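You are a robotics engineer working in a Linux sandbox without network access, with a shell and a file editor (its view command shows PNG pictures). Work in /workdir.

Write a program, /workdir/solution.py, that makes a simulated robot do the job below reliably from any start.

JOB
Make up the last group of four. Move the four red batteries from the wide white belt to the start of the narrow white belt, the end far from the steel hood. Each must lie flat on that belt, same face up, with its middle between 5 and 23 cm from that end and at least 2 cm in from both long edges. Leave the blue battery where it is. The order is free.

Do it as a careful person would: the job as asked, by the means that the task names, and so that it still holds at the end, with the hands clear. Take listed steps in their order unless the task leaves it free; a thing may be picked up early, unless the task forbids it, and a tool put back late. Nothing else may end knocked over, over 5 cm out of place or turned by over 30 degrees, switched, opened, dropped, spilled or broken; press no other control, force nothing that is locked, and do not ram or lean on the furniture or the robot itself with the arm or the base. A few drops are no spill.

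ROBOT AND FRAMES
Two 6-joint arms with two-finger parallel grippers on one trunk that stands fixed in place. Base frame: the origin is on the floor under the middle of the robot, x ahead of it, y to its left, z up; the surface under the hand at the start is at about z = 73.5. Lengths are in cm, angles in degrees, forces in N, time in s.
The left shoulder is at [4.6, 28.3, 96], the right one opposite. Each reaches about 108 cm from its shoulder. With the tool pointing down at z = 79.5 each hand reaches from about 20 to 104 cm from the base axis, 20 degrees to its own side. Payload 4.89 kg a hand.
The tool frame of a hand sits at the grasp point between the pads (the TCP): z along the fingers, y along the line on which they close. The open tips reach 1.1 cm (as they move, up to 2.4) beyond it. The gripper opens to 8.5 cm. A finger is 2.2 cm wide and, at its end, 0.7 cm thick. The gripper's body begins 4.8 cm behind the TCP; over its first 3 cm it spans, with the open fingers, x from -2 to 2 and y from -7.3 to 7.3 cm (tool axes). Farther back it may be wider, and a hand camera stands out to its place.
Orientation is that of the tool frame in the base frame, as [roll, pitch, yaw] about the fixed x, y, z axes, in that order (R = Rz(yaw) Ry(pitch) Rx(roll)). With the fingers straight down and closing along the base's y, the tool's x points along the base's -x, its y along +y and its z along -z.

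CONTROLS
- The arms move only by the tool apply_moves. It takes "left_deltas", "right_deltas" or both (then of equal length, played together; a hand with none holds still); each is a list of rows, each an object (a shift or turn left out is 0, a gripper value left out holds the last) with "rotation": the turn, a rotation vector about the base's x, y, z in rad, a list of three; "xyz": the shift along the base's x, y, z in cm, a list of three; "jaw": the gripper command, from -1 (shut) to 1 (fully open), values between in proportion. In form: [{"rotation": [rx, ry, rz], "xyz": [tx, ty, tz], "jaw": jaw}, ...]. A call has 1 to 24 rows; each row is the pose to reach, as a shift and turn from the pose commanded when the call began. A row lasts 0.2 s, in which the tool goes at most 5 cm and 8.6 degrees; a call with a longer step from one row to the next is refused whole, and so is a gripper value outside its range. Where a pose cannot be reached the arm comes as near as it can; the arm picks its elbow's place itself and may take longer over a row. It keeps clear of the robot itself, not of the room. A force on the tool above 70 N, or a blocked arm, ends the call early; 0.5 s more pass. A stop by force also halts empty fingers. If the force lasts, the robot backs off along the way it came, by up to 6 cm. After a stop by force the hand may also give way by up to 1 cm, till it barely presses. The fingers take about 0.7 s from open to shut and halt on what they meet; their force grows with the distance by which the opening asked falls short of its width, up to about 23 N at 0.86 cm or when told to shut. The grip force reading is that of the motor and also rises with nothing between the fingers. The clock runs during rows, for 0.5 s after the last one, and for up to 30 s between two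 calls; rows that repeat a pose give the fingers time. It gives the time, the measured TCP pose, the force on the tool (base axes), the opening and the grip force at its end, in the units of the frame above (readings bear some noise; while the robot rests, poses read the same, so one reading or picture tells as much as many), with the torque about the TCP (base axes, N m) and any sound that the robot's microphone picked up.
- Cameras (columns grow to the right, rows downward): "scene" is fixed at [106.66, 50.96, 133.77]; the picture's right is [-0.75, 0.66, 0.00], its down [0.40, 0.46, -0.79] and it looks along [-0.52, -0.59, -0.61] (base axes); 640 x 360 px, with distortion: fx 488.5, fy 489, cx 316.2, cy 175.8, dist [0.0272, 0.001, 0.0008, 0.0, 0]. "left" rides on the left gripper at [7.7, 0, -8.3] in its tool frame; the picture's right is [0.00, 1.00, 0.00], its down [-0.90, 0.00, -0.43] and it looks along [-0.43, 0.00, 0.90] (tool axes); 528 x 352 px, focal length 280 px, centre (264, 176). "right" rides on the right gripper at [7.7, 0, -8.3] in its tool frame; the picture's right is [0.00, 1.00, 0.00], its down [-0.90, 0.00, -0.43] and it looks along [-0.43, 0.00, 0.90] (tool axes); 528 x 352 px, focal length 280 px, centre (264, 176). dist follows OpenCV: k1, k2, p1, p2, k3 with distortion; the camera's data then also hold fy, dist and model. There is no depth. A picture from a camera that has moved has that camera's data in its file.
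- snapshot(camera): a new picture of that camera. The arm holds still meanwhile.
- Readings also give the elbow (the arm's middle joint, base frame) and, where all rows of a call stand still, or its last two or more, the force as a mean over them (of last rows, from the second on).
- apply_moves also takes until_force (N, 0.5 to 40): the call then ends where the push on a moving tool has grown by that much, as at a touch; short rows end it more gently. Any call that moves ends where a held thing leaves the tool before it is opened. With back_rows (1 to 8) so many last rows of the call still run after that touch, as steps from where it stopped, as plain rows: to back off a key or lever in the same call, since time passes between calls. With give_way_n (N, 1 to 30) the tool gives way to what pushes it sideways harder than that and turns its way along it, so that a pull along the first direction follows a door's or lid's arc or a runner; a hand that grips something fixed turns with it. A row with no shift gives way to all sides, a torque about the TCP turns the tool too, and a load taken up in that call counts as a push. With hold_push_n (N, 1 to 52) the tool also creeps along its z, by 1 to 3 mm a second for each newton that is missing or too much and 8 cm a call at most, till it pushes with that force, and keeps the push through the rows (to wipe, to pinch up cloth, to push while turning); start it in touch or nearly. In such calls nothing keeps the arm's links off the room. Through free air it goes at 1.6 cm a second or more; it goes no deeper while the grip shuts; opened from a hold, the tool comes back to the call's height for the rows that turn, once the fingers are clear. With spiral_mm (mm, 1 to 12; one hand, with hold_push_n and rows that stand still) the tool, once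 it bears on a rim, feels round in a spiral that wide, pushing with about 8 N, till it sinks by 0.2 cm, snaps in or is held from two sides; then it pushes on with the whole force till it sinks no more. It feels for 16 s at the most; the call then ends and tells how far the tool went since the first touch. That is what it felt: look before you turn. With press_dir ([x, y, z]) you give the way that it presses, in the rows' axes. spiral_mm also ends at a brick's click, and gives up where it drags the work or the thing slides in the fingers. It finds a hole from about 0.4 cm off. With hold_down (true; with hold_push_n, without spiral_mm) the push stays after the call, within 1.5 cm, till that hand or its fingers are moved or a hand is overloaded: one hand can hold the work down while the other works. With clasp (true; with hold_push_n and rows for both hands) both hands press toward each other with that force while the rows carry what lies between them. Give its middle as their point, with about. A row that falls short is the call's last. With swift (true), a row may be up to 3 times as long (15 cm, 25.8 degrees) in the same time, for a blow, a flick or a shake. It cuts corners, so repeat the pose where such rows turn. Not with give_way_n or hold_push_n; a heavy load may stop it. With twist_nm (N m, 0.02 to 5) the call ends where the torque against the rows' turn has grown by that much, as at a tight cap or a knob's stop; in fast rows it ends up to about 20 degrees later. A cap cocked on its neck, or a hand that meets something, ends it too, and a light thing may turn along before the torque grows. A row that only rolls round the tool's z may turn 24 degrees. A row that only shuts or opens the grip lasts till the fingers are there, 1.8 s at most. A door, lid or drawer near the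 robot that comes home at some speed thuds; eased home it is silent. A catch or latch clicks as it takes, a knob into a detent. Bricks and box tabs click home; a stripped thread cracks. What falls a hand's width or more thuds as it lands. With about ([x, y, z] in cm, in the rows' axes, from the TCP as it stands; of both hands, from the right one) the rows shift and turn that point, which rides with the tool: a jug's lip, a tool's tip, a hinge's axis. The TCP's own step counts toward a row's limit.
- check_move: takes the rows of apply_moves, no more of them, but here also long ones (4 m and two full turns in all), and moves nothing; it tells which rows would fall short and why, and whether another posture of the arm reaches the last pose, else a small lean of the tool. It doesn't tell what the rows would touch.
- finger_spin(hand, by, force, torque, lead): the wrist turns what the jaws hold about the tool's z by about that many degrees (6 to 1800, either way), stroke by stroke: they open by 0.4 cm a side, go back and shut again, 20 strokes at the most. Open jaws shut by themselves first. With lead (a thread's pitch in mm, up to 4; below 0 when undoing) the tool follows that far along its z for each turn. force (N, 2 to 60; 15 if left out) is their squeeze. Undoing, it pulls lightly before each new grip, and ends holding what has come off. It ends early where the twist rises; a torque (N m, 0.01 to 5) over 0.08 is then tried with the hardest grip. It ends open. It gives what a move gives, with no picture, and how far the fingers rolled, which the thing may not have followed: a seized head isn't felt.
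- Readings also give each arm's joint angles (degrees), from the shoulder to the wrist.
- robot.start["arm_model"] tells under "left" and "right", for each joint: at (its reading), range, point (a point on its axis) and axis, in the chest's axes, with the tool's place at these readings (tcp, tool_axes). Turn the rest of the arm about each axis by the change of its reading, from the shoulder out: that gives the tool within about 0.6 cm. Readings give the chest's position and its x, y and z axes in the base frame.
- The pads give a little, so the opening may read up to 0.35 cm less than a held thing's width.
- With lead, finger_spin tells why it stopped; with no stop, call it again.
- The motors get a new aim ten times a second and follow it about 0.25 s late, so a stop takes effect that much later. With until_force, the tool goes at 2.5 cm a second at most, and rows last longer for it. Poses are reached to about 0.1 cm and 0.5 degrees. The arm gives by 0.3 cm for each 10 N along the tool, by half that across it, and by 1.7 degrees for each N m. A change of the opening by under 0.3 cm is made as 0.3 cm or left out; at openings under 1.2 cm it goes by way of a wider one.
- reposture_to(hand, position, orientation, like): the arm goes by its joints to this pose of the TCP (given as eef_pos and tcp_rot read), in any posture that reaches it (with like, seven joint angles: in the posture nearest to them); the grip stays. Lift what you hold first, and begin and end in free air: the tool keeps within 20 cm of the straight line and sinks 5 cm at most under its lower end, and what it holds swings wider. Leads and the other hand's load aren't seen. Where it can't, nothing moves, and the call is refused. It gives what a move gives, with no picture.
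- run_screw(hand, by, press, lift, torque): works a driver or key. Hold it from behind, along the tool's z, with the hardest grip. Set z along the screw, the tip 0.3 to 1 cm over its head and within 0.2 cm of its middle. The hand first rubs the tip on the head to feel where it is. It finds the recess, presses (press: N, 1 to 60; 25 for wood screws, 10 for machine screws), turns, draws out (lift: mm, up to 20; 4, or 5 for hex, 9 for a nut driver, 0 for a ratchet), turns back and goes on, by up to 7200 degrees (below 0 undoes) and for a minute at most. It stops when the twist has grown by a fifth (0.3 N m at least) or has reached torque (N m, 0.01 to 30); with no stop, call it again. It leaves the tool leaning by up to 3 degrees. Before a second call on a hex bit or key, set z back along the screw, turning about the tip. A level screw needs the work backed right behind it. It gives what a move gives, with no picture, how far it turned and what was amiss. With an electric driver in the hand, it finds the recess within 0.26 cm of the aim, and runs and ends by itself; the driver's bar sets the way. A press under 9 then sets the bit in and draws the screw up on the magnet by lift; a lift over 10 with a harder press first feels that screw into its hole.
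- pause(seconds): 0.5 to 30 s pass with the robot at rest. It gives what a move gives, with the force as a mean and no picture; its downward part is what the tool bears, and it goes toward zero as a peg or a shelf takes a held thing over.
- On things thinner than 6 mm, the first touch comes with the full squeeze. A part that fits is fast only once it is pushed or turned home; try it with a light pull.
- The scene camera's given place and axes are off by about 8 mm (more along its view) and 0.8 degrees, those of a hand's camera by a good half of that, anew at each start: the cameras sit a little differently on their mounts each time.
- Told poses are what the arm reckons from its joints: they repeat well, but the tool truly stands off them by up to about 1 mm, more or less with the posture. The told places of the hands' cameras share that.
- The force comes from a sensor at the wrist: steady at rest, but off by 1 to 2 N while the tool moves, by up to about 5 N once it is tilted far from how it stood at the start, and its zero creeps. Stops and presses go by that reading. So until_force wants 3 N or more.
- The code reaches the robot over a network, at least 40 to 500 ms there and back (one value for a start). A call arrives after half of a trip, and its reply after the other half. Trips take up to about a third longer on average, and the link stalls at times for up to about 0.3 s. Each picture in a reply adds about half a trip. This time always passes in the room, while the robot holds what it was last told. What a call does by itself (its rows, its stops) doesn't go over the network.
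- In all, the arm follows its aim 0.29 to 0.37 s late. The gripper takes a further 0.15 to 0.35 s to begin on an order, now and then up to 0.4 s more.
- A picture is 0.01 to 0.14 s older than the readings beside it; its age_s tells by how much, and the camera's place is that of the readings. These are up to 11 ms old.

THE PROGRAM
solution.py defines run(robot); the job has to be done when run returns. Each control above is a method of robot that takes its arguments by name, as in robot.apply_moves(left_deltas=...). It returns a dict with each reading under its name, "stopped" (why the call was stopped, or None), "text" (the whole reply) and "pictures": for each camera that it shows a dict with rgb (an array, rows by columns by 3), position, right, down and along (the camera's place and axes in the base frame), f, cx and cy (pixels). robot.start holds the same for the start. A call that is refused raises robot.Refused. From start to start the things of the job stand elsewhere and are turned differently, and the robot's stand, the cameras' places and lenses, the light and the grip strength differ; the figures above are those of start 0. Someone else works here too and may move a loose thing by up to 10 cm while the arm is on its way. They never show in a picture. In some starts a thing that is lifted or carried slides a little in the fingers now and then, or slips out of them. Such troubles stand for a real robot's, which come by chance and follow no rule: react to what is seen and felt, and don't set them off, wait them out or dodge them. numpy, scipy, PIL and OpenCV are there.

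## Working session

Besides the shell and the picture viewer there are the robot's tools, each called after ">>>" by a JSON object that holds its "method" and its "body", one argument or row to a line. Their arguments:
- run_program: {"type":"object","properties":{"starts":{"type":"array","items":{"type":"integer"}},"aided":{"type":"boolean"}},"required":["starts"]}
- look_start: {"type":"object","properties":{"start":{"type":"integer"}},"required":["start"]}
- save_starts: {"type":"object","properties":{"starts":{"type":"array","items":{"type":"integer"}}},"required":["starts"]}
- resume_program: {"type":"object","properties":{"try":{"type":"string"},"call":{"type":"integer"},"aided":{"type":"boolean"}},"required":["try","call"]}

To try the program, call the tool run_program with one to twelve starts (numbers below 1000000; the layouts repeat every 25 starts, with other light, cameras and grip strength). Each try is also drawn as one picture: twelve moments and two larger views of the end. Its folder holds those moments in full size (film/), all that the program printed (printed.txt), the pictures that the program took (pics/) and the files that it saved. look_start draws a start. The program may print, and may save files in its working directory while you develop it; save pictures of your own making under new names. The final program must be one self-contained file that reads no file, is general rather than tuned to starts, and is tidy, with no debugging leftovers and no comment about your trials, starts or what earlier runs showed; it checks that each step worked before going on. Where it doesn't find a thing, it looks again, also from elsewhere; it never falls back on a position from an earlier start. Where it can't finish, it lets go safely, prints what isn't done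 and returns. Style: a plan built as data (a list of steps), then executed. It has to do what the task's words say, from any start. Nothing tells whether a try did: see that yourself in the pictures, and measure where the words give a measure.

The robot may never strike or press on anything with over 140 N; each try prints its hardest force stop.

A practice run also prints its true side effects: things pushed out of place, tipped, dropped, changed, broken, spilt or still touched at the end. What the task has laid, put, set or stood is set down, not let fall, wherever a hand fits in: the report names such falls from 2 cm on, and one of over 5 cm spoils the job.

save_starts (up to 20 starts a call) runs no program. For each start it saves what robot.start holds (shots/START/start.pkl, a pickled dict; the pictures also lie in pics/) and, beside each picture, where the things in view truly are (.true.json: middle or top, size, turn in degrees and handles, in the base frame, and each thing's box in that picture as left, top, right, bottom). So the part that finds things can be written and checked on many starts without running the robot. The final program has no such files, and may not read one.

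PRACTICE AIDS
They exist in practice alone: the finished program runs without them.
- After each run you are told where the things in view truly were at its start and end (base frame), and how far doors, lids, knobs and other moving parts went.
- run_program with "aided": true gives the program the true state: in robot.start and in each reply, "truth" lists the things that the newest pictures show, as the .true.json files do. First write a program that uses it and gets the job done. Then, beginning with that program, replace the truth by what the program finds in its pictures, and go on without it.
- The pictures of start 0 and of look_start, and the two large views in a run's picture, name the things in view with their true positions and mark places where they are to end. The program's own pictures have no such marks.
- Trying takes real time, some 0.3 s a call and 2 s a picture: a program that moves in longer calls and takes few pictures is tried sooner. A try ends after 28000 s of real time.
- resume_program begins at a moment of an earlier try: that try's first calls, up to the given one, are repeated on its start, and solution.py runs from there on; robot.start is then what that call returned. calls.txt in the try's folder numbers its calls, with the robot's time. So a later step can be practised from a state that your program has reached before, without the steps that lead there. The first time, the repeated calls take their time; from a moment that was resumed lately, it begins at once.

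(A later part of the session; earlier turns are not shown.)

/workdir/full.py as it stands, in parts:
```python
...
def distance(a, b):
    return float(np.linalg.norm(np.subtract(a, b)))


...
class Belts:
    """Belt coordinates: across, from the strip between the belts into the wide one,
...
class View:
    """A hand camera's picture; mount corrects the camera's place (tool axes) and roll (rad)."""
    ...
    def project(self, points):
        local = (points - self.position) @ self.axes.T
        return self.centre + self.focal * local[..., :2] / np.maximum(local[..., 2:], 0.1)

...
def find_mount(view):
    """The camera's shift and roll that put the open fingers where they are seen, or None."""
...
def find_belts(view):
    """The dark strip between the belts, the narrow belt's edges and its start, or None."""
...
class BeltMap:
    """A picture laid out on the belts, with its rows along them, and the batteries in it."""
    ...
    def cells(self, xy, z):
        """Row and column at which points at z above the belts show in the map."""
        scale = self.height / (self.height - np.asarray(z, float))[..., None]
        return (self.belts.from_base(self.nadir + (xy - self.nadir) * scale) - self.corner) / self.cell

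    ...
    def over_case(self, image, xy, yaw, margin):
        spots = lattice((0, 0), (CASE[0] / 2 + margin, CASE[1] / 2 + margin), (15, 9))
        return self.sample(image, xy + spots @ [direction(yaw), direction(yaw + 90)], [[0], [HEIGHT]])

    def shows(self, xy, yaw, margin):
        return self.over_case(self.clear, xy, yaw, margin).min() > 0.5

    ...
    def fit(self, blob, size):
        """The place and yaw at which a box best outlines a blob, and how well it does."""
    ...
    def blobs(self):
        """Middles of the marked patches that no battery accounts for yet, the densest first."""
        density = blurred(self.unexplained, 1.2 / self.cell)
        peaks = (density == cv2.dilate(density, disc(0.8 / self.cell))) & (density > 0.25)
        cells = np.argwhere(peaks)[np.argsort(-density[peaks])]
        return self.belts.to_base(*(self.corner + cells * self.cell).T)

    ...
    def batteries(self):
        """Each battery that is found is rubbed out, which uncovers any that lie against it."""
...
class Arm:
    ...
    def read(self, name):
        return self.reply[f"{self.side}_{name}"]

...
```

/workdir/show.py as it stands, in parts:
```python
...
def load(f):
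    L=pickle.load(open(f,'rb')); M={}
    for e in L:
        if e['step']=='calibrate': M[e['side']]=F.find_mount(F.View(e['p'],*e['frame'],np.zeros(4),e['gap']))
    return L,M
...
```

```bash
cd /workdir && sed -n 450,900p solution.py
```

```text
        turn = Rotation.from_euler("xyz", self.read("tcp_rot"), degrees=True)
        return np.array(self.read("eef_pos")), turn.as_matrix()

    def pose(self):
        position, axes = self.frame()
        yaw = self.yaw + wrap(bearing(axes[:, 1]) - 90 - self.yaw)
        return np.r_[position, yaw, np.degrees(np.arcsin(axes[2, 0]))]

    def posture(self, pose):
        """At a pose: how much farther the arm could stretch, and the roll of its last joint."""
        axes = tool_axes(pose)
        wrist = pose[:3] - self.hand_length * axes[:, 2] - self.base
        heading = bearing(wrist) - np.degrees(np.arcsin(self.side_offset / np.linalg.norm(wrist[:2])))
        hinge = np.r_[direction(heading + 90), 0]
        link = np.cross(axes[:, 2], hinge)
        link /= np.linalg.norm(link)
        spare = self.stretch - distance(wrist, self.wrist_length * link + self.side_offset * hinge)
        turn = pose[3] - heading
        return spare, turn + wrap(bearing(-link @ axes) - turn)

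    def spare_reach(self, pose):
        """Negative for a pose that the arm cannot take."""
        spare, roll = self.posture(pose)
        return spare if abs(roll) < self.roll_limit else -1.0

    def drawn_in(self, pose, margin):
        """A pose on the way, bent towards the shoulder and turned back as far as is needed."""
        spare, roll = self.posture(pose)
        inward = direction(bearing(self.base - pose[:3])) * max(0.0, margin - spare)
        return pose + np.r_[inward, 0, np.clip(roll, -self.roll_limit, self.roll_limit) - roll, 0]

    def send(self, rows, **guard):
        self.reply = self.robot.apply_moves(**{f"{self.side}_deltas": rows}, **guard)
        return self.reply["stopped"]

    def glide(self, poses, step, **guard):
        """Go through poses; gives the reason if the move was stopped."""
        path = []
        for a, b in zip([self.pose(), *poses], poses):
            rows = max(distance(a[:3], b[:3]) / step, distance(a[3:], b[3:]) / TURN_STEP)
            path.extend(np.linspace(a, b, int(rows) + 2)[1:])
        margin = min(2.0, self.posture(self.pose())[0], self.posture(poses[-1])[0])
        path = [self.drawn_in(pose, margin) for pose in path]
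        for part in np.array_split(path, -(-len(path) // MAX_ROWS)):
            position, axes = self.frame()
            rows = [{"xyz": (pose[:3] - position).tolist(),
                     "rotation": Rotation.from_matrix(tool_axes(pose) @ axes.T).as_rotvec().tolist()}
                    for pose in part]
            stopped = self.send(rows, **guard)
            self.yaw = part[:, 3].mean()
            if stopped:
                return stopped
        return None

    def is_at(self, pose):
        here = self.pose()
        return distance(here[:3], pose[:3]) < 0.4 and distance(here[3:], pose[3:]) < 2.5

    def move(self, *poses, step=FREE_STEP):
        for path in (poses, poses[-1:]):
            stopped = self.glide(path, step)
            if stopped:
                raise Setback(stopped)
            if self.is_at(poses[-1]):
                return
        raise Setback(f"the {self.side} hand fell short of its aim")

    def feel_to(self, pose, enough):
        """Creep to a pose or to a touch, and give the distance that is left.
        A touch with more than enough left only counts if it is felt twice."""
        left = np.inf
        while True:
            self.glide([pose], 0.5, until_force=TOUCH_FORCE)
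            before, left = left, distance(self.pose()[:3], pose[:3])
            if left < enough or left > before - 0.3:
                return left

    def open_to(self, gap):
        if abs(self.read("finger_gap") - gap) > 0.15:
            self.send([{"jaw": float(np.clip(2 * gap / OPEN - 1, -1, 1))}])

    def holds(self, span):
        return abs(self.read("finger_gap") - span) < 0.45

    def view(self):
        picture = self.robot.snapshot(camera=self.side)["pictures"][self.side]
        return View(picture, *self.frame(), self.mount, self.read("finger_gap"))


# ---------------------------------------------------------------- grips and routes

def finger_room(xy, yaw, span, obstacles):
    """Least gap between fingers that hold a battery at xy and the obstacles' rectangles."""
    fingers = rectangle(xy, yaw, FINGER_WIDTH + 0.4, span + 2 * FINGER_DEPTH)
    return min(separation(fingers, obstacle) for obstacle in obstacles)


def reach_cost(arm, pose):
    spare = min(arm.spare_reach(p) for p in (pose, raised(pose, CARRY_LIFT), backed(pose, LOOK_BACK)))
    return 15 * max(0.0, 2.5 - spare) if spare > 0.35 else np.inf


def rated_grips(arm, battery, slots, slot_yaw, obstacles):
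    """Every way for an arm to take a battery to one of the slots, with its cost.

    Cheapest is an upright hand, square across the battery. For more reach or room it
    leans, grips end to end, or comes askew and squares the battery up as it shuts."""
    for turn, skew, lean in itertools.product(range(-270, 271, 90), SKEWS, LEANS):
        yaw = battery.yaw + turn + skew
        span = LENGTH if turn % 180 else WIDTH
        pick = grip_pose(battery.xy, yaw, lean)
        if arm.spare_reach(pick) < 0:
            continue
        needed = span + FINGER_WIDTH * np.tan(np.radians(abs(skew)))
        room = finger_room(battery.xy, yaw, needed, obstacles)
        cost = (reach_cost(arm, pick) + abs(lean) + 0.08 * abs(yaw) + 6 * abs(skew)
                + 35 * (span == LENGTH) + 80 * max(0.0, 1.5 - room))
        if cost == np.inf or room < 0.3:
            continue
        opening = needed + np.clip(room, 1.0, 2.4)
        for slot, half_turn in itertools.product(slots, (-180, 0, 180)):
            place = grip_pose(slot, slot_yaw + turn % 180 + half_turn, lean)
            total = (cost + reach_cost(arm, place)
                     + 0.05 * (abs(place[3] - yaw) + abs(place[3]) + distance(slot, battery.xy)))
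            if total < np.inf:
                yield total, Grip(arm, battery, slot, span, opening, pick, place)


def carry_route(arm, start, end, others, belts):
    """Poses from start to end that stay over the belts and keep off the other batteries."""
    middle = belts.from_base((start[:2] + end[:2]) / 2)
    bends = [middle] + [bend for bend in lattice(middle, (21, 30), (15, 21))
                        if bend[0] > belts.narrow[0] + 5 and bend[1] > 7]
    rated = []
    for bend in bends:
        xy = belts.to_base(*bend)
        first, second = distance(start[:2], xy) + 0.1, distance(xy, end[:2]) + 0.1
        via = np.r_[xy, (start + (end - start) * first / (first + second))[2:]]
        track = np.vstack([np.linspace(start, via, 24), np.linspace(via, end, 24)])
        crowding = sum(max(0.0, 6.5 - np.linalg.norm(track[:, :2] - other.xy, axis=1).min())
                       for other in others)
        rated.append((first + second + 10 * crowding, via, track))
    for _, via, track in sorted(rated, key=lambda entry: entry[0]):
        if all(arm.posture(pose)[0] > 0.1 for pose in track):
            return [via, end]
    raise Setback("there is no way to carry the battery to its place")


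# ---------------------------------------------------------------- the job

class Job:
    """What is known of the belts and batteries, and the steps that plans are made of."""

    def __init__(self, robot):
        self.arms = {side: Arm(robot, side) for side in ("left", "right")}
        self.belts = None
        self.batteries = []
        self.filled = set()     # slots on which a battery has been set down
        self.grip = None
        self.holding = False
        self.failed_picks = []
        self.survey_views = itertools.cycle(itertools.product(SURVEY_SHIFTS, SURVEY_VIEWS))
        self.dead_ends = 0

    def reds(self):
        return [battery for battery in self.batteries if battery.red]

    def is_placed(self, battery):
        """Whether a battery lies as it was set down, and leaves room for those still to come."""
        slots = self.belts.slots_taken_by(battery)
        return all((battery.red, battery.flat, self.belts.in_zone(battery.xy), slots, slots <= self.filled))

    def count_placed(self):
        return sum(self.is_placed(battery) for battery in self.batteries)

    def apart_from(self, battery):
        return [other for other in self.batteries if other is not battery]

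    def observe(self, arm):
        """Take a picture, bring the list of batteries up to date, and give those in view."""
        belt_map = BeltMap(arm.view(), self.belts)
        seen = belt_map.batteries()
        self.batteries = seen + [old for old in self.batteries if not belt_map.is_gone(old)
                                 and not any(overlap(old, new) for new in seen)]
        return seen

    def make_way_for(self, arm, *poses):
        """Send the other hand to rest if it is near any of the poses."""
        other = self.arms["right" if arm.side == "left" else "left"]
        if any((other.pose()[1] - pose[1]) * np.sign(other.base[1]) < HANDS_APART for pose in poses):
            self.rest(other.side)

    def travel(self, side, pose):
        """Go to a viewpoint; where it is too far, look at the same place from nearer by."""
        arm = self.arms[side]
        while arm.spare_reach(pose) < 4 and pose[4] > -20:
            pose = pose - [2, 0, 0, 0, 2]
        self.make_way_for(arm, pose)
        arm.move(pose)
        return arm

    def best_grip(self, battery, arms):
        others = self.apart_from(battery)
        obstacles = [self.belts.end_cover(), *map(footprint, others)]
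        taken = set().union(*map(self.belts.slots_taken_by, others))
        slots = []
        for column in self.belts.slots():
            slots += [slot for slot in column if slot not in taken][:1]
        rated = []
        for arm in arms:
            for cost, grip in rated_grips(arm, battery, slots, self.belts.yaw, obstacles):
                failures = sum(distance(pick[:2], grip.pick[:2]) < 2 and abs(pick[3] - grip.pick[3]) < 30
                               for pick in self.failed_picks)
                rated.append((cost + 30 * failures + 20 * (arm.side == "right"), grip))
        return min(rated, key=lambda entry: entry[0])[1] if rated else None

    # Steps. Each raises Setback if it did not work.

    def rest(self, side):
        arm = self.arms[side]
        if not arm.is_at(arm.rest):
            arm.move(raised(arm.pose(), 4), arm.rest)

    def locate_belts(self):
        for x, y in ((60, 12), (60, 30), (48, 0), (74, 20), (60, 55), (45, 30)):
            self.belts = find_belts(self.travel("left", np.array([x, y, BELT_Z + 44, 0, 0])).view())
            if self.belts:
                return
        raise Setback("the start of the belts was not found")

    def calibrate(self, side, along):
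        for across, shift in ((-9, 0), (-12, 8), (-18, -4)):
            arm = self.travel(side, self.belts.viewpoint(across, along + shift, 22))
            mount = find_mount(arm.view())
            if mount is not None:
                arm.mount += mount
                return
        raise Setback(f"the {side} camera could not make out its fingers")

    def measure_belts(self):
        for station in ZONE_VIEWS:
            belts = find_belts(self.travel("left", self.belts.viewpoint(*station)).view())
            if belts and distance(belts.origin, self.belts.origin) < 4:
                self.belts = belts
                return
        raise Setback("the start of the narrow belt could not be measured")

    def survey(self):
        """Look from one viewpoint after another until all red batteries are accounted for."""
        for _ in SURVEY_VIEWS:
            if len(self.reds()) >= GROUP:
                return
            shift, (side, station) = next(self.survey_views)
            self.observe(self.travel(side, self.belts.viewpoint(*np.add(station, shift))))

    def choose(self):
        """Take strays on the narrow belt first, then work from the hood's side to the start."""
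        def urgency(battery):
            across, along = self.belts.from_base(battery.xy)
            return across < 0, along

        waiting = [battery for battery in self.reds() if not self.is_placed(battery)]
        for battery in sorted(waiting, key=urgency, reverse=True):
            self.grip = self.best_grip(battery, self.arms.values())
            if self.grip:
                return
        self.dead_ends += 1
        self.batteries = [battery for battery in self.batteries if self.is_placed(battery) or not battery.red]
        raise Setback("no hand can get at a battery" if waiting else "a red battery was not found")

    def aim(self):
        arm, battery = self.grip.arm, self.grip.battery
        self.make_way_for(arm, self.grip.pick, self.grip.place)
        arm.move(backed(self.grip.pick, LOOK_BACK))
        self.batteries = self.apart_from(battery)
        same = [seen for seen in self.observe(arm) if seen.red and distance(seen.xy, battery.xy) < 2.4]
        if not same:
            raise Setback("the battery is no longer where it was seen")
        grip = self.best_grip(same[0], [arm])
        if not grip:
            raise Setback(f"the {arm.side} hand cannot get at the battery")
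        self.grip = grip

    def reach_down(self):
        arm, pick = self.grip.arm, self.grip.pick
        arm.open_to(self.grip.opening)
        arm.move(backed(pick, LOOK_BACK), backed(pick, 4.5), step=NEAR_STEP)
        if arm.feel_to(pick, 0.4) > 0.4:
            raise Setback("the fingers met something on their way down")

    def take(self):
        arm = self.grip.arm
        arm.open_to(0)
        if arm.holds(HEIGHT):
            self.grip = self.grip._replace(span=HEIGHT)
        if not arm.holds(self.grip.span):
            raise Setback("the fingers did not close on the battery")
        self.holding = True
        self.batteries = self.apart_from(self.grip.battery)
        self.filled.discard(self.grip.slot)

    def carry(self, back=False):
        arm = self.grip.arm
        end = raised(self.grip.pick if back else self.grip.place, CARRY_LIFT)
        start = raised(arm.pose(), end[2] - arm.pose()[2])
        route = carry_route(arm, start, end, self.batteries, self.belts)
        for poses, step in (([start], NEAR_STEP), (route, CARRY_STEP)):
            arm.move(*poses, step=step)
            if not arm.holds(self.grip.span):
                raise Setback("the battery slipped out of the fingers")

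    def lower(self):
        """Feel down to the belt; gives how much higher than at the pick the hand has stopped."""
        arm = self.grip.arm
        return arm.feel_to(raised(arm.pose(), self.grip.pick[2] - 0.6 - arm.pose()[2]), 1.0) - 0.6

    def set_down(self):
        height = self.lower()
        if not self.grip.arm.holds(self.grip.span):
            raise Setback("the battery slipped out of the fingers")
        if height > HEIGHT - TIP_CLEARANCE:
            self.carry(back=True)
            raise Setback("something is in the way at the battery's place")
        self.filled.add(self.grip.slot)
        self.holding = False

    def ensure_flat(self):
        """Tip a battery that is on its narrow side onto its back, the face with the bar code."""
        if self.grip.span != HEIGHT:
            return
        arm, slot = self.arms["left"], self.grip.slot
        self.filled.remove(slot)
        self.let_go()
        scores = {}
        for facing in (self.belts.yaw + 90, self.belts.yaw + 270):
            self.travel(arm.side, backed(grip_pose(slot, facing - 180, -15), LOOK_BACK))
            scores[facing] = bar_code_score(arm.view(), slot, facing)
        top = np.r_[slot, BELT_Z + WIDTH - 0.5 + TIP, self.belts.yaw + 90, 0]
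        before_front = top - np.r_[3 * direction(max(scores, key=scores.get)), 0, 0, 0]
        arm.open_to(0)
        arm.move(raised(before_front, 5), before_front, step=NEAR_STEP)
        arm.feel_to(top, 0.4)
        arm.move(raised(top, 5))
        arm.open_to(OPEN)
        self.batteries = [battery for battery in self.batteries if distance(battery.xy, slot) > 2]
        raise Setback("the battery was on its side; it has been tipped over and must be set down again")

    def let_go(self):
        """Put down whatever is still held, draw the hand back and look at the place."""
        if not self.grip:
            return
        arm = self.grip.arm
        if self.holding:
            arm.open_to(0)
            if arm.read("finger_gap") > 1:
                self.lower()
        self.grip, self.holding = None, False
        if arm.pose()[2] < BELT_Z + LOOK_BACK:
            arm.open_to(arm.read("finger_gap") + 1.2)
            arm.move(arm.drawn_in(backed(arm.pose(), LOOK_BACK), 0.3), step=NEAR_STEP)
        arm.open_to(OPEN)
        self.observe(arm)

    def check_group(self, expected):
        """Make sure that so many batteries are seen in their places."""
        for station in ZONE_VIEWS:
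            if self.count_placed() < expected:
                self.observe(self.travel("left", self.belts.viewpoint(*station)))
        if self.count_placed() < expected:
            raise Setback("a battery is not where it was set down")

    def inspect(self):
        """Look afresh at the finished group, with both hands clear of it."""
        self.batteries = [battery for battery in self.batteries if not battery.red]
        self.check_group(GROUP)


# ---------------------------------------------------------------- the plan

GET_READY = [(Job.locate_belts,), (Job.calibrate, "left", 38), (Job.calibrate, "right", 84),
             (Job.measure_belts,)]
TRANSFER = [(Job.survey,), (Job.choose,), (Job.aim,), (Job.reach_down,), (Job.take,),
            (Job.carry,), (Job.set_down,), (Job.ensure_flat,), (Job.let_go,)]
GIVE_UP = [(Job.let_go,), (Job.rest, "right"), (Job.rest, "left")]


def remaining_plan(job):
    """The steps that lead from the present state to the finished group."""
    plan = [(Job.let_go,)]
    for count in range(job.count_placed(), GROUP):
        plan += TRANSFER + [(Job.check_group, count + 1)]
    return plan + [(Job.inspect,)]


def execute(robot, job, plan):
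    """Run steps in order up to the first that fails; tells whether all of them worked."""
    for action, *arguments in plan:
        try:
            action(job, *arguments)
        except (Setback, robot.Refused) as setback:
            print(f"Setback in {action.__name__}: {setback}")
            if job.grip and not job.holding:
                job.failed_picks.append(job.grip.pick)
            return False
    return True


def run(robot):
    job = Job(robot)
    if any(execute(robot, job, GET_READY) for _ in range(2)):
        for _ in range(MAX_SETBACKS):
            if execute(robot, job, remaining_plan(job)):
                print("Done: the four red batteries lie at the start of the narrow belt.")
                return
            if job.dead_ends >= MAX_DEAD_ENDS:
                break
    for step in GIVE_UP:
        execute(robot, job, [step])
    print(f"Not done: only {job.count_placed()} of the {GROUP} red batteries were seen in their places.")
```

View /workdir/tmp/g.png

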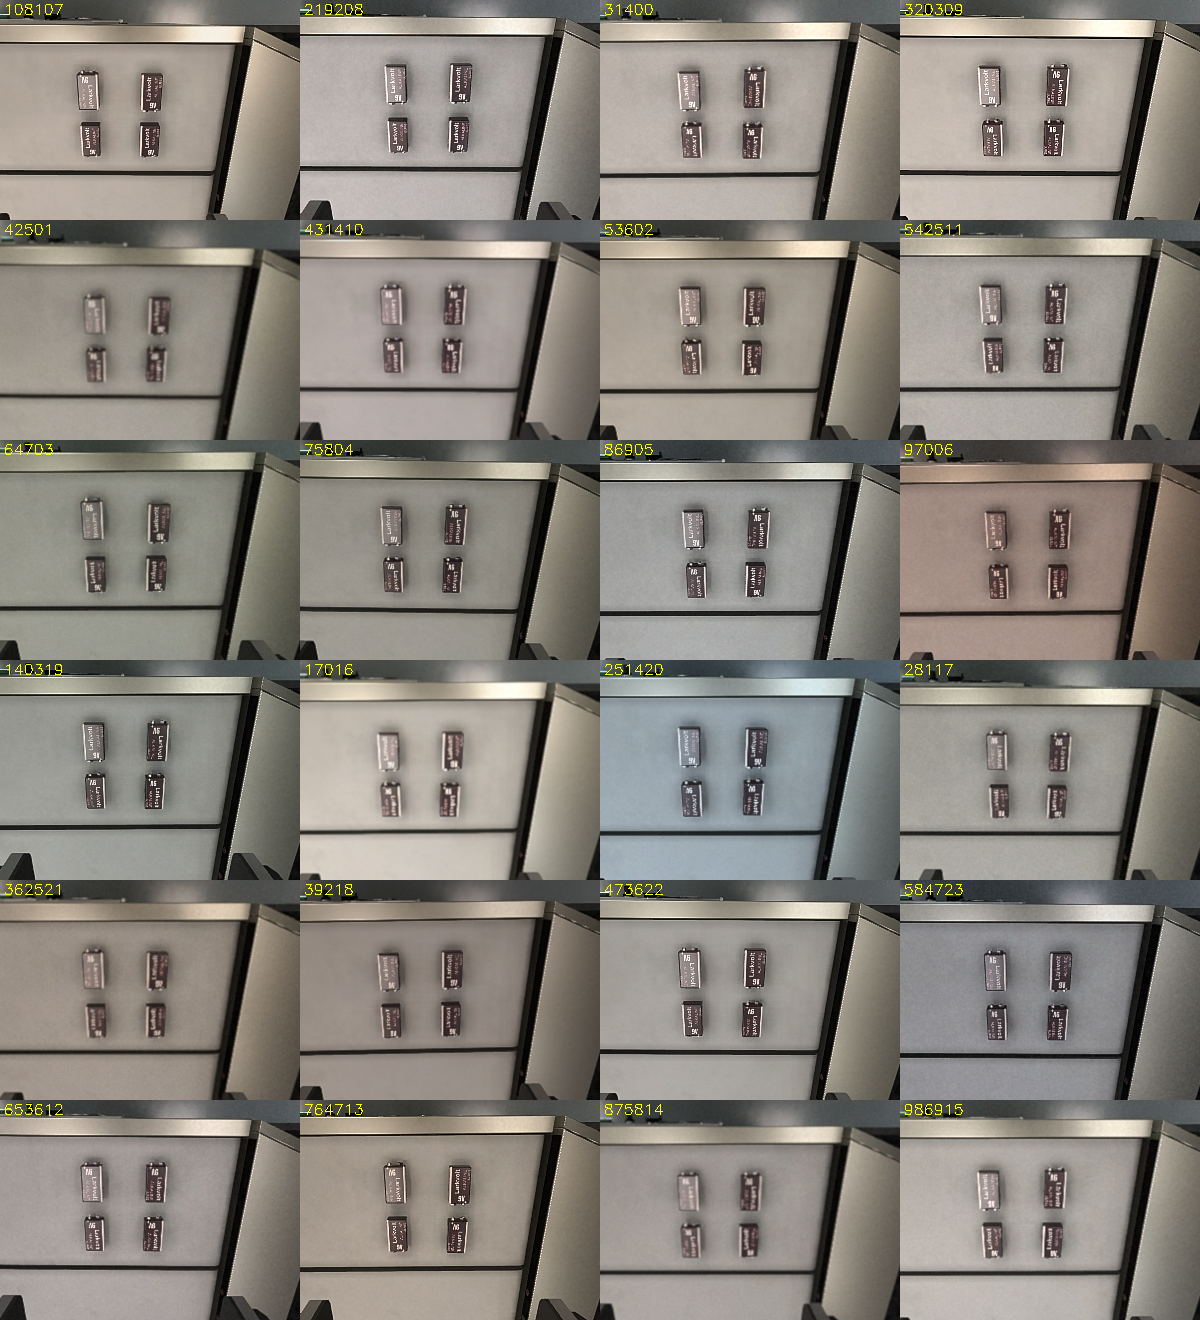

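```bash
cd /workdir && ls runs/021_start473622 runs/021_start473622/pics runs/021_start473622/film | head -120; cat runs/021_start473622/calls.txt | cut -c1-140 | head -150
```

```text
runs/021_start473622:
calls.txt
film
film.png
pics
printed.txt
solution.py

runs/021_start473622/film:
00_0s.png
01_17s.png
02_34s.png
03_53s.png
04_74s.png
05_90s.png
06_113s.png
07_135s.png
08_164s.png
09_195s.png
10_232s.png
11_266s.png

runs/021_start473622/pics:
000_left.json
000_left.png
000_right.json
000_right.png
000_scene.json
000_scene.png
002_left.json
002_left.png
006_left.json
006_left.png
008_right.json
008_right.png
011_left.json
011_left.png
013_left.json
013_left.png
016_right.json
016_right.png
020_right.json
020_right.png
033_right.json
033_right.png
035_right.json
035_right.png
048_right.json
048_right.png
051_right.json
051_right.png
052_right.json
052_right.png
056_left.json
056_left.png
061_right.json
061_right.png
075_right.json
075_right.png
078_right.json
078_right.png
080_left.json
080_left.png
084_left.json
084_left.png
087_right.json
087_right.png
091_right.json
091_right.png
093_right.json
093_right.png
096_left.json
096_left.png
098_right.json
098_right.png
100_left.json
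100_left.png
104_left.json
104_left.png
117_left.json
117_left.png
121_right.json
121_right.png
134_right.json
134_right.png
138_left.json
138_left.png
150_left.json
150_left.png
152_left.json
152_left.png
165_left.json
165_left.png
167_left.json
167_left.png
1 1.7 s apply_moves
2 1.8 s snapshot
3 5.1 s apply_moves
4 7.6 s apply_moves
5 7.8 s snapshot
6 10.0 s apply_moves
7 10.1 s snapshot
8 12.4 s apply_moves
9 12.5 s snapshot
10 14.5 s apply_moves
11 14.6 s snapshot
12 17.2 s apply_moves
13 17.3 s snapshot
14 22.9 s apply_moves
15 25.2 s apply_moves
16 25.4 s snapshot
17 27.4 s apply_moves
18 29.0 s apply_moves
19 31.9 s apply_moves
20 34.1 s apply_moves
21 35.5 s apply_moves
22 37.4 s apply_moves
23 38.8 s apply_moves
24 40.7 s apply_moves
25 42.7 s apply_moves
26 42.8 s snapshot
27 44.7 s apply_moves
28 44.8 s snapshot
29 47.2 s apply_moves
30 48.7 s apply_moves
31 51.5 s apply_moves
32 53.1 s apply_moves
33 54.5 s apply_moves
34 57.4 s apply_moves
35 58.7 s apply_moves
36 60.7 s apply_moves
37 62.7 s apply_moves
38 62.8 s snapshot
39 65.2 s apply_moves
40 65.3 s snapshot
41 65.7 s snapshot
42 69.8 s apply_moves
43 73.7 s apply_moves
44 73.8 s snapshot
45 79.1 s apply_moves
46 84.5 s apply_moves
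47 84.6 s snapshot
48 86.7 s apply_moves
49 90.1 s apply_moves
50 93.5 s apply_moves
51 96.2 s apply_moves
52 97.8 s apply_moves
53 99.2 s apply_moves
54 103.1 s apply_moves
55 104.5 s apply_moves
56 106.4 s apply_moves
57 108.4 s apply_moves
58 108.5 s snapshot
59 112.6 s apply_moves
60 112.7 s snapshot
61 117.0 s apply_moves
62 117.0 s snapshot
63 120.2 s apply_moves
64 122.5 s apply_moves
65 122.6 s snapshot
66 126.7 s apply_moves
67 126.8 s snapshot
68 132.4 s apply_moves
69 134.7 s apply_moves
70 134.8 s snapshot
71 138.8 s apply_moves
72 138.9 s snapshot
73 143.2 s apply_moves
74 143.3 s snapshot
75 148.0 s apply_moves
76 148.0 s snapshot
77 150.2 s apply_moves
78 150.3 s snapshot
79 155.2 s apply_moves
80 157.3 s apply_moves
81 157.4 s snapshot
82 159.6 s apply_moves
83 161.1 s apply_moves
84 163.9 s apply_moves
85 166.2 s apply_moves
86 167.5 s apply_moves
87 169.1 s apply_moves
88 171.3 s apply_moves
89 172.7 s apply_moves
90 174.6 s apply_moves
91 176.2 s apply_moves
92 176.3 s snapshot
93 181.1 s apply_moves
94 184.9 s apply_moves
95 185.0 s snapshot
96 188.5 s apply_moves
97 190.0 s apply_moves
98 192.6 s apply_moves
99 194.8 s apply_moves
100 196.2 s apply_moves
101 200.3 s apply_moves
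102 202.5 s apply_moves
103 203.9 s apply_moves
104 205.9 s apply_moves
105 207.4 s apply_moves
106 207.5 s snapshot
107 213.4 s apply_moves
108 218.4 s apply_moves
109 218.5 s snapshot
110 220.6 s apply_moves
111 222.2 s apply_moves
112 225.0 s apply_moves
113 227.2 s apply_moves
114 228.7 s apply_moves
115 232.5 s apply_moves
116 234.7 s apply_moves
117 236.3 s apply_moves
118 238.2 s apply_moves
119 240.0 s apply_moves
120 240.1 s snapshot
121 243.5 s apply_moves
122 243.6 s snapshot
123 245.7 s apply_moves
124 247.2 s apply_moves
125 249.8 s apply_moves
126 251.8 s apply_moves
127 253.2 s apply_moves
128 256.4 s apply_moves
129 258.5 s apply_moves
130 259.9 s apply_moves
131 261.9 s apply_moves
132 263.8 s apply_moves
133 263.9 s snapshot
134 266.1 s apply_moves
135 266.1 s snapshot
```

```bash
cd /workdir && cat off.py; python3 - <<'E'
import cv2, glob, numpy as np, os
fs=sorted(glob.glob('runs/021_start473622/pics/*.png'))
fs=[f for f in fs if 13<=int(os.path.basename(f)[:3])<=121]
ims=[]
for f in fs:
    im=cv2.resize(cv2.imread(f),(396,264),interpolation=cv2.INTER_AREA)
    cv2.putText(im,os.path.basename(f)[:-4],(4,16),0,0.55,(0,255,255),1)
    ims.append(im)
while len(ims)%4: ims.append(np.zeros_like(ims[0]))
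cv2.imwrite('tmp/h.png',np.vstack([np.hstack(ims[i:i+4]) for i in range(0,len(ims),4)]))
print(len(fs))
E
```

```text
import json,sys,cv2,numpy as np,full as F
d='runs/016_start3415/pics/'
C=np.array([[0,1,0],[-.9,0,-.43],[-.43,0,.9]]); C/=np.linalg.norm(C,axis=1,keepdims=True)
def view(n,mount):
    p=json.load(open(d+n+'.json')); p=p.get('camera',p) if isinstance(p.get('camera'),dict) else p
    p['rgb']=cv2.imread(d+n+'.png')[...,::-1]; tool=np.array([p['right'],p['down'],p['along']]).T@C
    p['position']=np.array(p['position']); return F.View(p,p['position']-tool@[7.7,0,-8.3],tool,mount,8.5)
M={'left':F.find_mount(view('006_left',np.zeros(4))),'right':F.find_mount(view('009_right',np.zeros(4)))}; print(M)
b=F.find_belts(view('011_left',M['left'])); T=[]
true=[(98.5,10.5),(102.7,-16.6),(89.4,-26.8),(98.6,-44.6)]
for n in ('014_left','016_right','019_left','021_right','024_left'):
    v=view(n,M[n[4:]]); m=F.BeltMap(v,b)
    print(n,[(f.xy.round(1).tolist(),round(float(f.score),2),bool(m.shows(f.xy,f.yaw,.3))) for f in (m.fit(x,F.CASE) for x in m.blobs()) if min(F.distance(f.xy,t) for t in true)<3])
    if n=='014_left':
        u,w=v.project(np.r_[true[0],75]).astype(int); T.append(cv2.resize(v.rgb[w-40:w+40,u-60:u+60].astype(np.uint8),(480,320),interpolation=cv2.INTER_CUBIC))
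        r,c=m.cells(np.array(true[0]),1).astype(int); T.append(np.repeat(cv2.resize((m.marks[r-40:r+40,c-60:c+60][:,::-1]*255).astype(np.uint8),(480,320))[...,None],3,2))
cv2.imwrite('tmp/a.png',np.hstack(T)[...,::-1])
23
```

View /workdir/tmp/h.png

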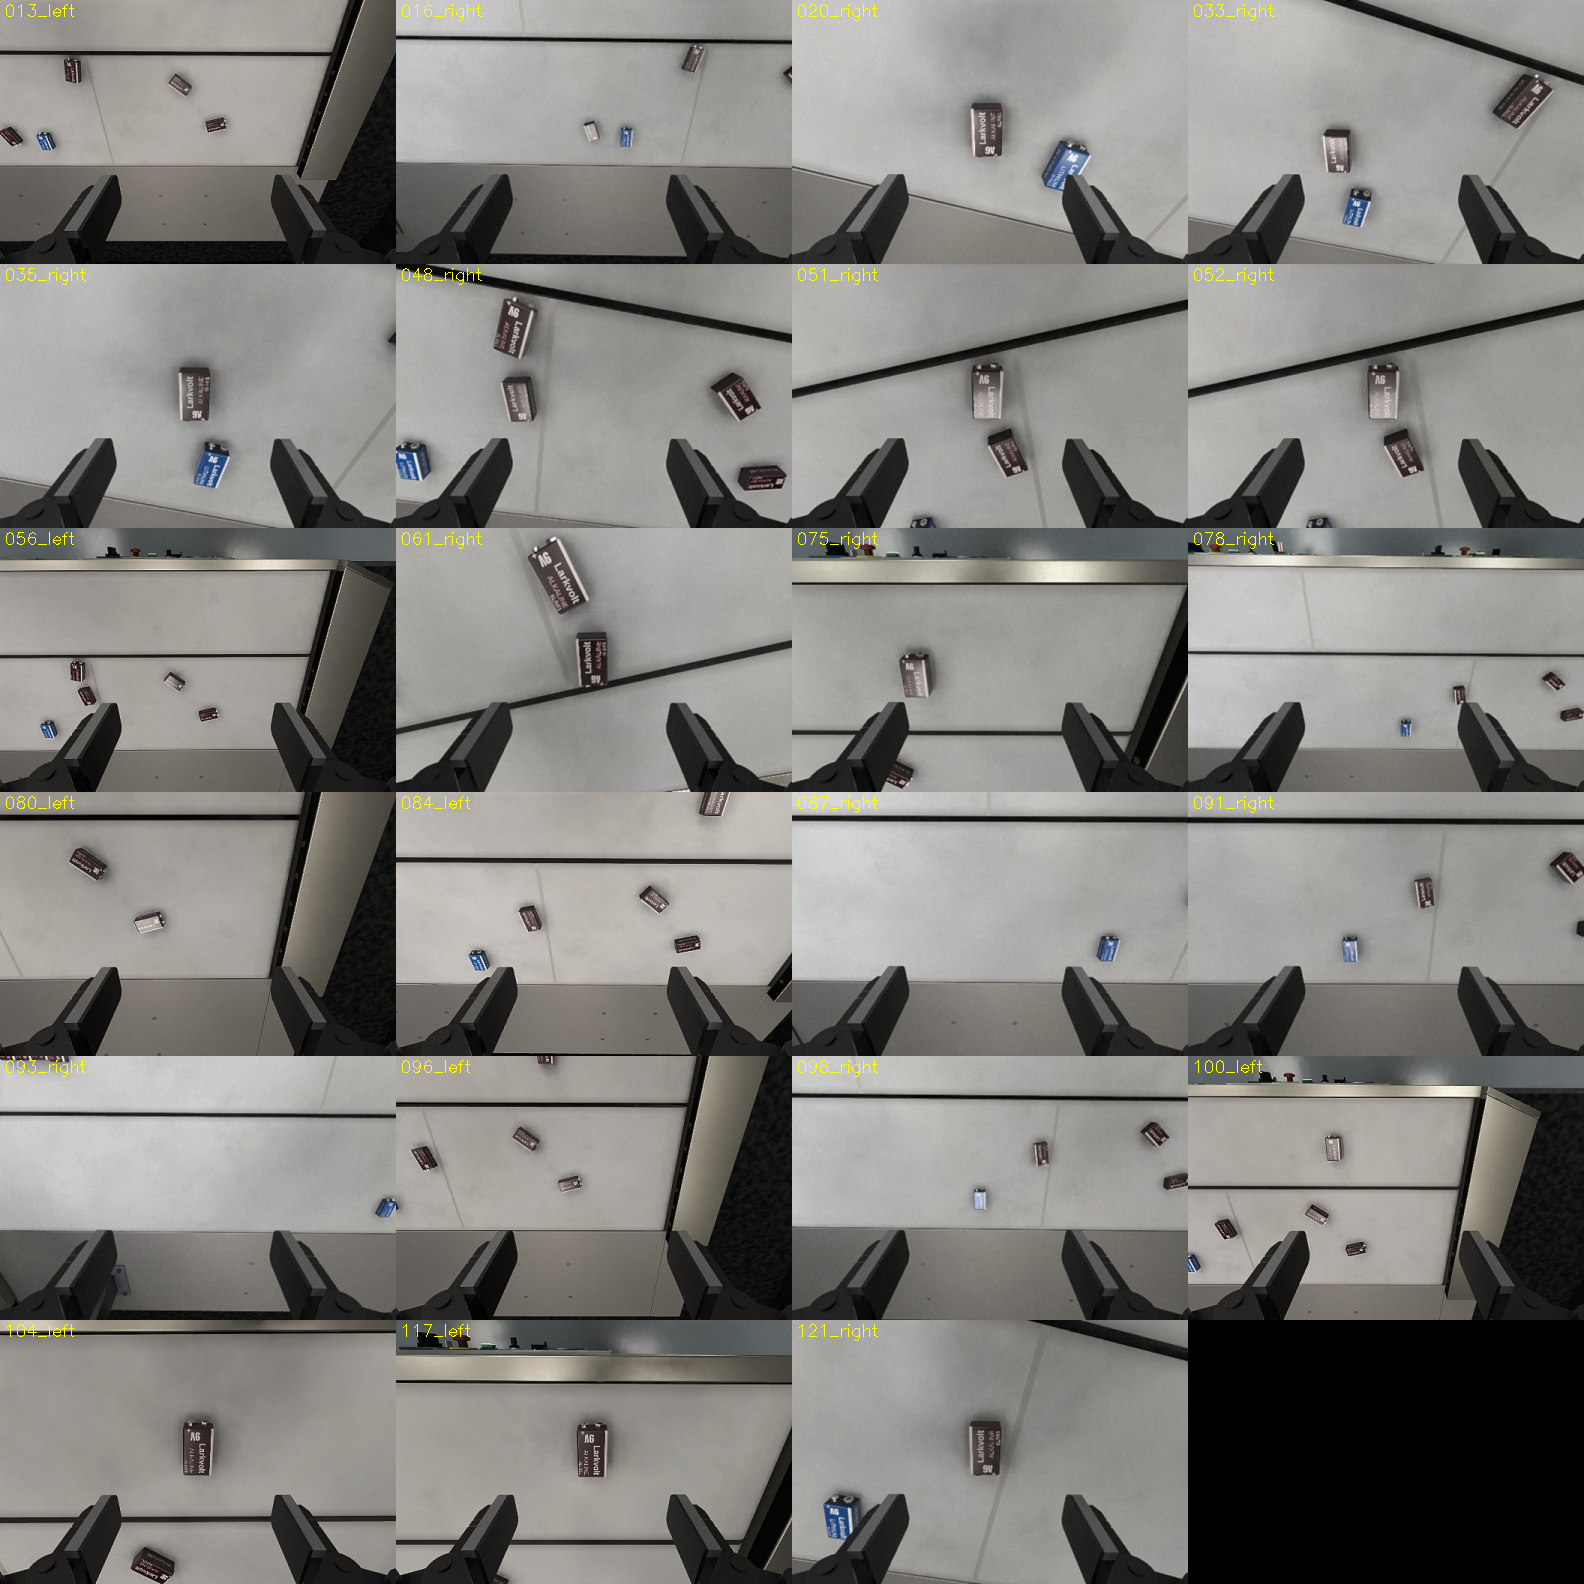

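```bash
cd /workdir && cat > off2.py <<'E'
import json,sys,cv2,numpy as np,full as F
d='runs/021_start473622/pics/'
C=np.array([[0,1,0],[-.9,0,-.43],[-.43,0,.9]]); C/=np.linalg.norm(C,axis=1,keepdims=True)
def view(n,mount):
    p=json.load(open(d+n+'.json')); p=p.get('camera',p) if isinstance(p.get('camera'),dict) else p
    p['rgb']=cv2.imread(d+n+'.png')[...,::-1]; tool=np.array([p['right'],p['down'],p['along']]).T@C
    p['position']=np.array(p['position']); return F.View(p,p['position']-tool@[7.7,0,-8.3],tool,mount,8.5)
M={'left':F.find_mount(view('006_left',np.zeros(4))),'right':F.find_mount(view('008_right',np.zeros(4)))}; print(M)
b=F.find_belts(view('011_left',M['left'])); T=[]
for n in ('016_right','020_right','048_right','051_right','052_right','056_left','061_right','075_right','100_left'):
    v=view(n,M[n[4:]]); m=F.BeltMap(v,b)
    fits=[(m.fit(x,F.CASE),m.fit(x,F.CASE_ON_SIDE)) for x in m.blobs()]
    print(n,[(f.xy.round(1).tolist(),round(float(f.score),2),round(float(g.score),2),bool(m.shows(f.xy,f.yaw,.3)),round(float(np.median(m.over_case(m.blueness,f.xy,f.yaw,-.2))),2)) for f,g in fits if f.score>.25])
    print('   ->',[(x.xy.round(1).tolist(),bool(x.red),bool(x.flat)) for x in F.BeltMap(v,b).batteries()])
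    if n in('051_right','075_right'):
        f=min((f for f,g in fits),key=lambda f:np.linalg.norm(v.project(np.r_[f.xy,75])-([264,176] if n[:3]=='051' else [165,195])))
        u,w=v.project(np.r_[f.xy,75]).astype(int); a=cv2.resize(v.rgb[w-80:w+80,u-120:u+120].astype(np.uint8),(480,320),interpolation=cv2.INTER_CUBIC)
        r,c=m.cells(f.xy,1).astype(int); T.append(np.hstack([a,np.repeat(cv2.resize((m.marks[r-60:r+60,c-90:c+90][:,::-1]*255).astype(np.uint8),(480,320))[...,None],3,2)]))
cv2.imwrite('tmp/a.png',np.vstack(T)[...,::-1])
E
python3 off2.py
```

```text
{'left': array([0.18, 0.1 , 0.24, 0.  ]), 'right': array([-0.02 ,  0.24 ,  0.5  , -0.004])}
016_right [([78.6, -25.0], 0.65, 0.54, True, -0.06), ([96.3, -36.9], 0.82, 0.62, True, 0.48), ([94.7, -45.3], 0.78, 0.55, True, -0.02), ([81.4, -2.5], 0.28, 0.33, False, 0.03)]
   -> [([78.6, -25.0], True, True), ([96.3, -36.9], False, True), ([94.7, -45.3], True, True)]
020_right [([94.7, -45.3], 0.88, 0.53, True, -0.07), ([96.0, -37.2], 0.63, 0.6, False, 0.36)]
   -> [([94.7, -45.3], True, True)]
048_right [([78.5, -25.0], 0.69, 0.52, True, -0.09), ([85.4, -24.3], 0.87, 0.65, True, -0.05), ([81.3, -2.5], 0.89, 0.47, True, -0.12), ([94.6, -35.5], 0.48, 0.48, False, 0.03), ([91.4, 5.9], 0.38, 0.44, False, 0.03)]
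   -> [([78.5, -25.0], True, True), ([85.4, -24.3], True, True), ([81.3, -2.5], True, True)]
051_right [([85.3, -24.3], 0.84, 0.49, True, -0.09), ([78.3, -24.8], 0.67, 0.39, True, -0.04), ([95.2, -37.9], 0.28, 0.34, False, 0.02)]
   -> [([85.3, -24.3], True, True), ([78.3, -24.8], True, True)]
052_right [([85.3, -24.3], 0.84, 0.5, True, -0.1), ([78.3, -24.9], 0.67, 0.39, True, -0.04), ([95.1, -37.9], 0.27, 0.33, False, 0.02)]
   -> [([85.3, -24.3], True, True), ([78.3, -24.9], True, True)]
056_left [([85.6, -24.2], 0.72, 0.71, False, -0.13), ([91.4, 5.8], 0.85, 0.86, True, -0.12), ([78.6, -24.9], 0.6, 0.6, True, -0.13), ([96.1, -37.0], 0.72, 0.6, False, 0.47), ([81.3, -2.3], 0.88, 0.83, True, -0.05)]
   -> [([91.4, 5.8], True, True), ([78.6, -24.9], True, True), ([81.3, -2.3], True, True)]
061_right [([78.5, -24.9], 0.75, 0.57, True, -0.14), ([85.6, -24.4], 0.86, 0.67, False, -0.08)]
   -> [([78.5, -24.9], True, True)]
075_right [([66.0, 3.0], 0.8, 0.56, False, -0.04), ([55.4, 10.6], 0.3, 0.31, True, -0.08)]
   -> []
100_left [([85.5, -24.2], 0.79, 0.81, True, -0.13), ([91.4, 5.8], 0.84, 0.88, True, -0.11), ([81.3, -2.4], 0.86, 0.86, True, -0.06), ([66.1, 2.9], 0.74, 0.65, True, -0.03)]
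   -> [([85.5, -24.2], True, True), ([91.4, 5.8], True, True), ([81.3, -2.4], True, True), ([66.1, 2.9], True, True)]
```

View /workdir/tmp/a.png

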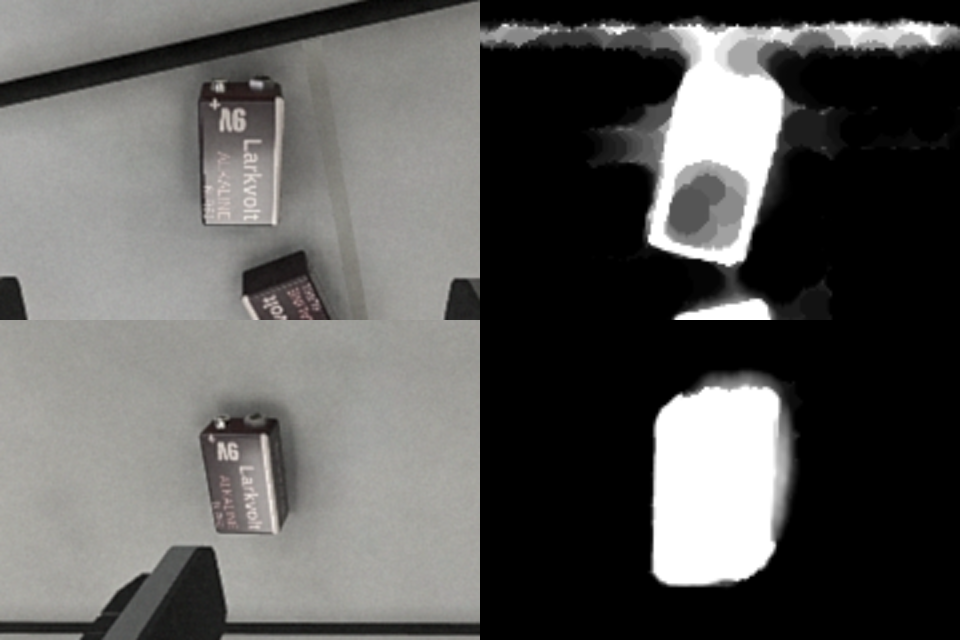

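```bash
cd /workdir && cat > off3.py <<'E'
exec(open('off2.py').read().split("for n in ('016")[0])
rng=np.random.default_rng(0)
print(b.origin,b.yaw,b.narrow)
for k in range(24):
    bb=F.Belts(b.origin+rng.normal(0,.05,2),b.yaw+rng.normal(0,.05),b.narrow)
    mt=M['right']+rng.normal(0,1,4)*[.04,.04,.06,.003]
    out=[]
    for n in ('051_right','052_right'):
        v=view(n,mt); m=F.BeltMap(v,bb)
        bl=[x for x in m.blobs() if F.distance(x,(78.4,-24.9))<5]
        fits=[m.fit(x,F.CASE) for x in bl]
        got=any(F.distance(x.xy,(78.4,-24.9))<1 for x in m.batteries())
        out.append((got,[(x.round(1).tolist(),f.xy.round(1).tolist(),round(float(f.yaw)),round(float(f.score),2)) for x,f in zip(bl,fits)]))
    print(k,out)
E
python3 off3.py
```

```text
{'left': array([0.18, 0.1 , 0.24, 0.  ]), 'right': array([-0.02 ,  0.24 ,  0.5  , -0.004])}
[74.95146859 29.15688927] 0.1684684538360557 [np.float64(-18.0), np.float64(-0.39999999999999947)]
0 [(False, [([77.4, -24.8], [77.0, -24.6], -9, 0.54)]), (False, [([77.3, -24.7], [77.0, -24.6], -10, 0.51)])]
1 [(True, [([77.6, -24.8], [78.4, -24.8], -15, 0.65)]), (True, [([77.7, -24.8], [78.4, -24.9], -14, 0.69)])]
2 [(True, [([77.6, -24.8], [78.3, -24.8], -15, 0.68)]), (True, [([77.5, -24.7], [78.3, -24.8], -15, 0.69)])]
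3 [(True, [([77.6, -24.8], [78.3, -24.8], -15, 0.68)]), (True, [([77.6, -24.8], [78.3, -24.9], -14, 0.68)])]
4 [(True, [([77.5, -24.8], [78.3, -24.8], -15, 0.68)]), (True, [([77.5, -24.7], [78.3, -24.8], -15, 0.68)])]
5 [(False, [([77.4, -24.7], [76.9, -24.5], -9, 0.53)]), (False, [([77.4, -24.7], [76.9, -24.5], -9, 0.52)])]
6 [(False, [([77.4, -24.7], [77.0, -24.5], -9, 0.53)]), (False, [([77.4, -24.7], [77.0, -24.5], -10, 0.5)])]
7 [(False, [([77.5, -24.7], [77.0, -24.6], -9, 0.51)]), (True, [([77.6, -24.7], [78.4, -24.8], -14, 0.66)])]
8 [(False, [([77.5, -24.8], [77.0, -24.6], -9, 0.53)]), (False, [([77.4, -24.7], [77.0, -24.6], -9, 0.51)])]
9 [(True, [([77.5, -24.7], [78.3, -24.8], -15, 0.67)]), (False, [([77.3, -24.7], [77.0, -24.5], -9, 0.49)])]
10 [(True, [([77.6, -24.8], [78.4, -24.8], -14, 0.66)]), (True, [([77.7, -24.7], [78.4, -24.8], -14, 0.67)])]
11 [(True, [([77.6, -24.8], [78.3, -24.9], -14, 0.7)]), (True, [([77.5, -24.8], [78.3, -24.9], -14, 0.67)])]
12 [(True, [([77.5, -24.8], [78.2, -24.8], -15, 0.68)]), (True, [([77.5, -24.8], [78.2, -24.8], -15, 0.69)])]
13 [(True, [([77.6, -24.8], [78.3, -24.8], -15, 0.69)]), (True, [([77.6, -24.7], [78.3, -24.8], -15, 0.69)])]
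14 [(False, [([77.4, -24.7], [76.9, -24.6], -9, 0.52)]), (False, [([77.4, -24.7], [77.0, -24.6], -9, 0.49)])]
15 [(False, [([77.6, -24.7], [77.1, -24.6], -9, 0.53)]), (True, [([77.6, -24.7], [78.5, -24.9], -14, 0.64)])]
16 [(False, [([77.6, -24.7], [77.0, -24.6], -9, 0.53)]), (False, [([77.4, -24.7], [77.0, -24.5], -10, 0.5)])]
17 [(True, [([77.6, -24.9], [78.3, -24.9], -15, 0.7)]), (True, [([77.6, -24.8], [78.3, -24.9], -14, 0.68)])]
18 [(True, [([77.5, -24.8], [78.4, -24.9], -15, 0.67)]), (True, [([77.5, -24.8], [78.4, -24.9], -15, 0.66)])]
19 [(False, [([77.5, -24.7], [76.9, -24.5], -9, 0.52)]), (False, [([77.4, -24.7], [76.9, -24.5], -9, 0.51)])]
20 [(True, [([77.5, -24.8], [78.3, -24.8], -15, 0.69)]), (True, [([77.6, -24.8], [78.3, -24.8], -14, 0.69)])]
21 [(True, [([77.5, -24.7], [78.4, -24.9], -14, 0.66)]), (True, [([77.6, -24.8], [78.3, -24.9], -14, 0.66)])]
22 [(False, [([77.5, -24.8], [77.0, -24.7], -9, 0.52)]), (True, [([77.6, -24.8], [78.4, -24.9], -14, 0.67)])]
23 [(False, [([77.4, -24.7], [76.9, -24.6], -9, 0.51)]), (True, [([77.5, -24.8], [78.3, -24.9], -14, 0.69)])]
```

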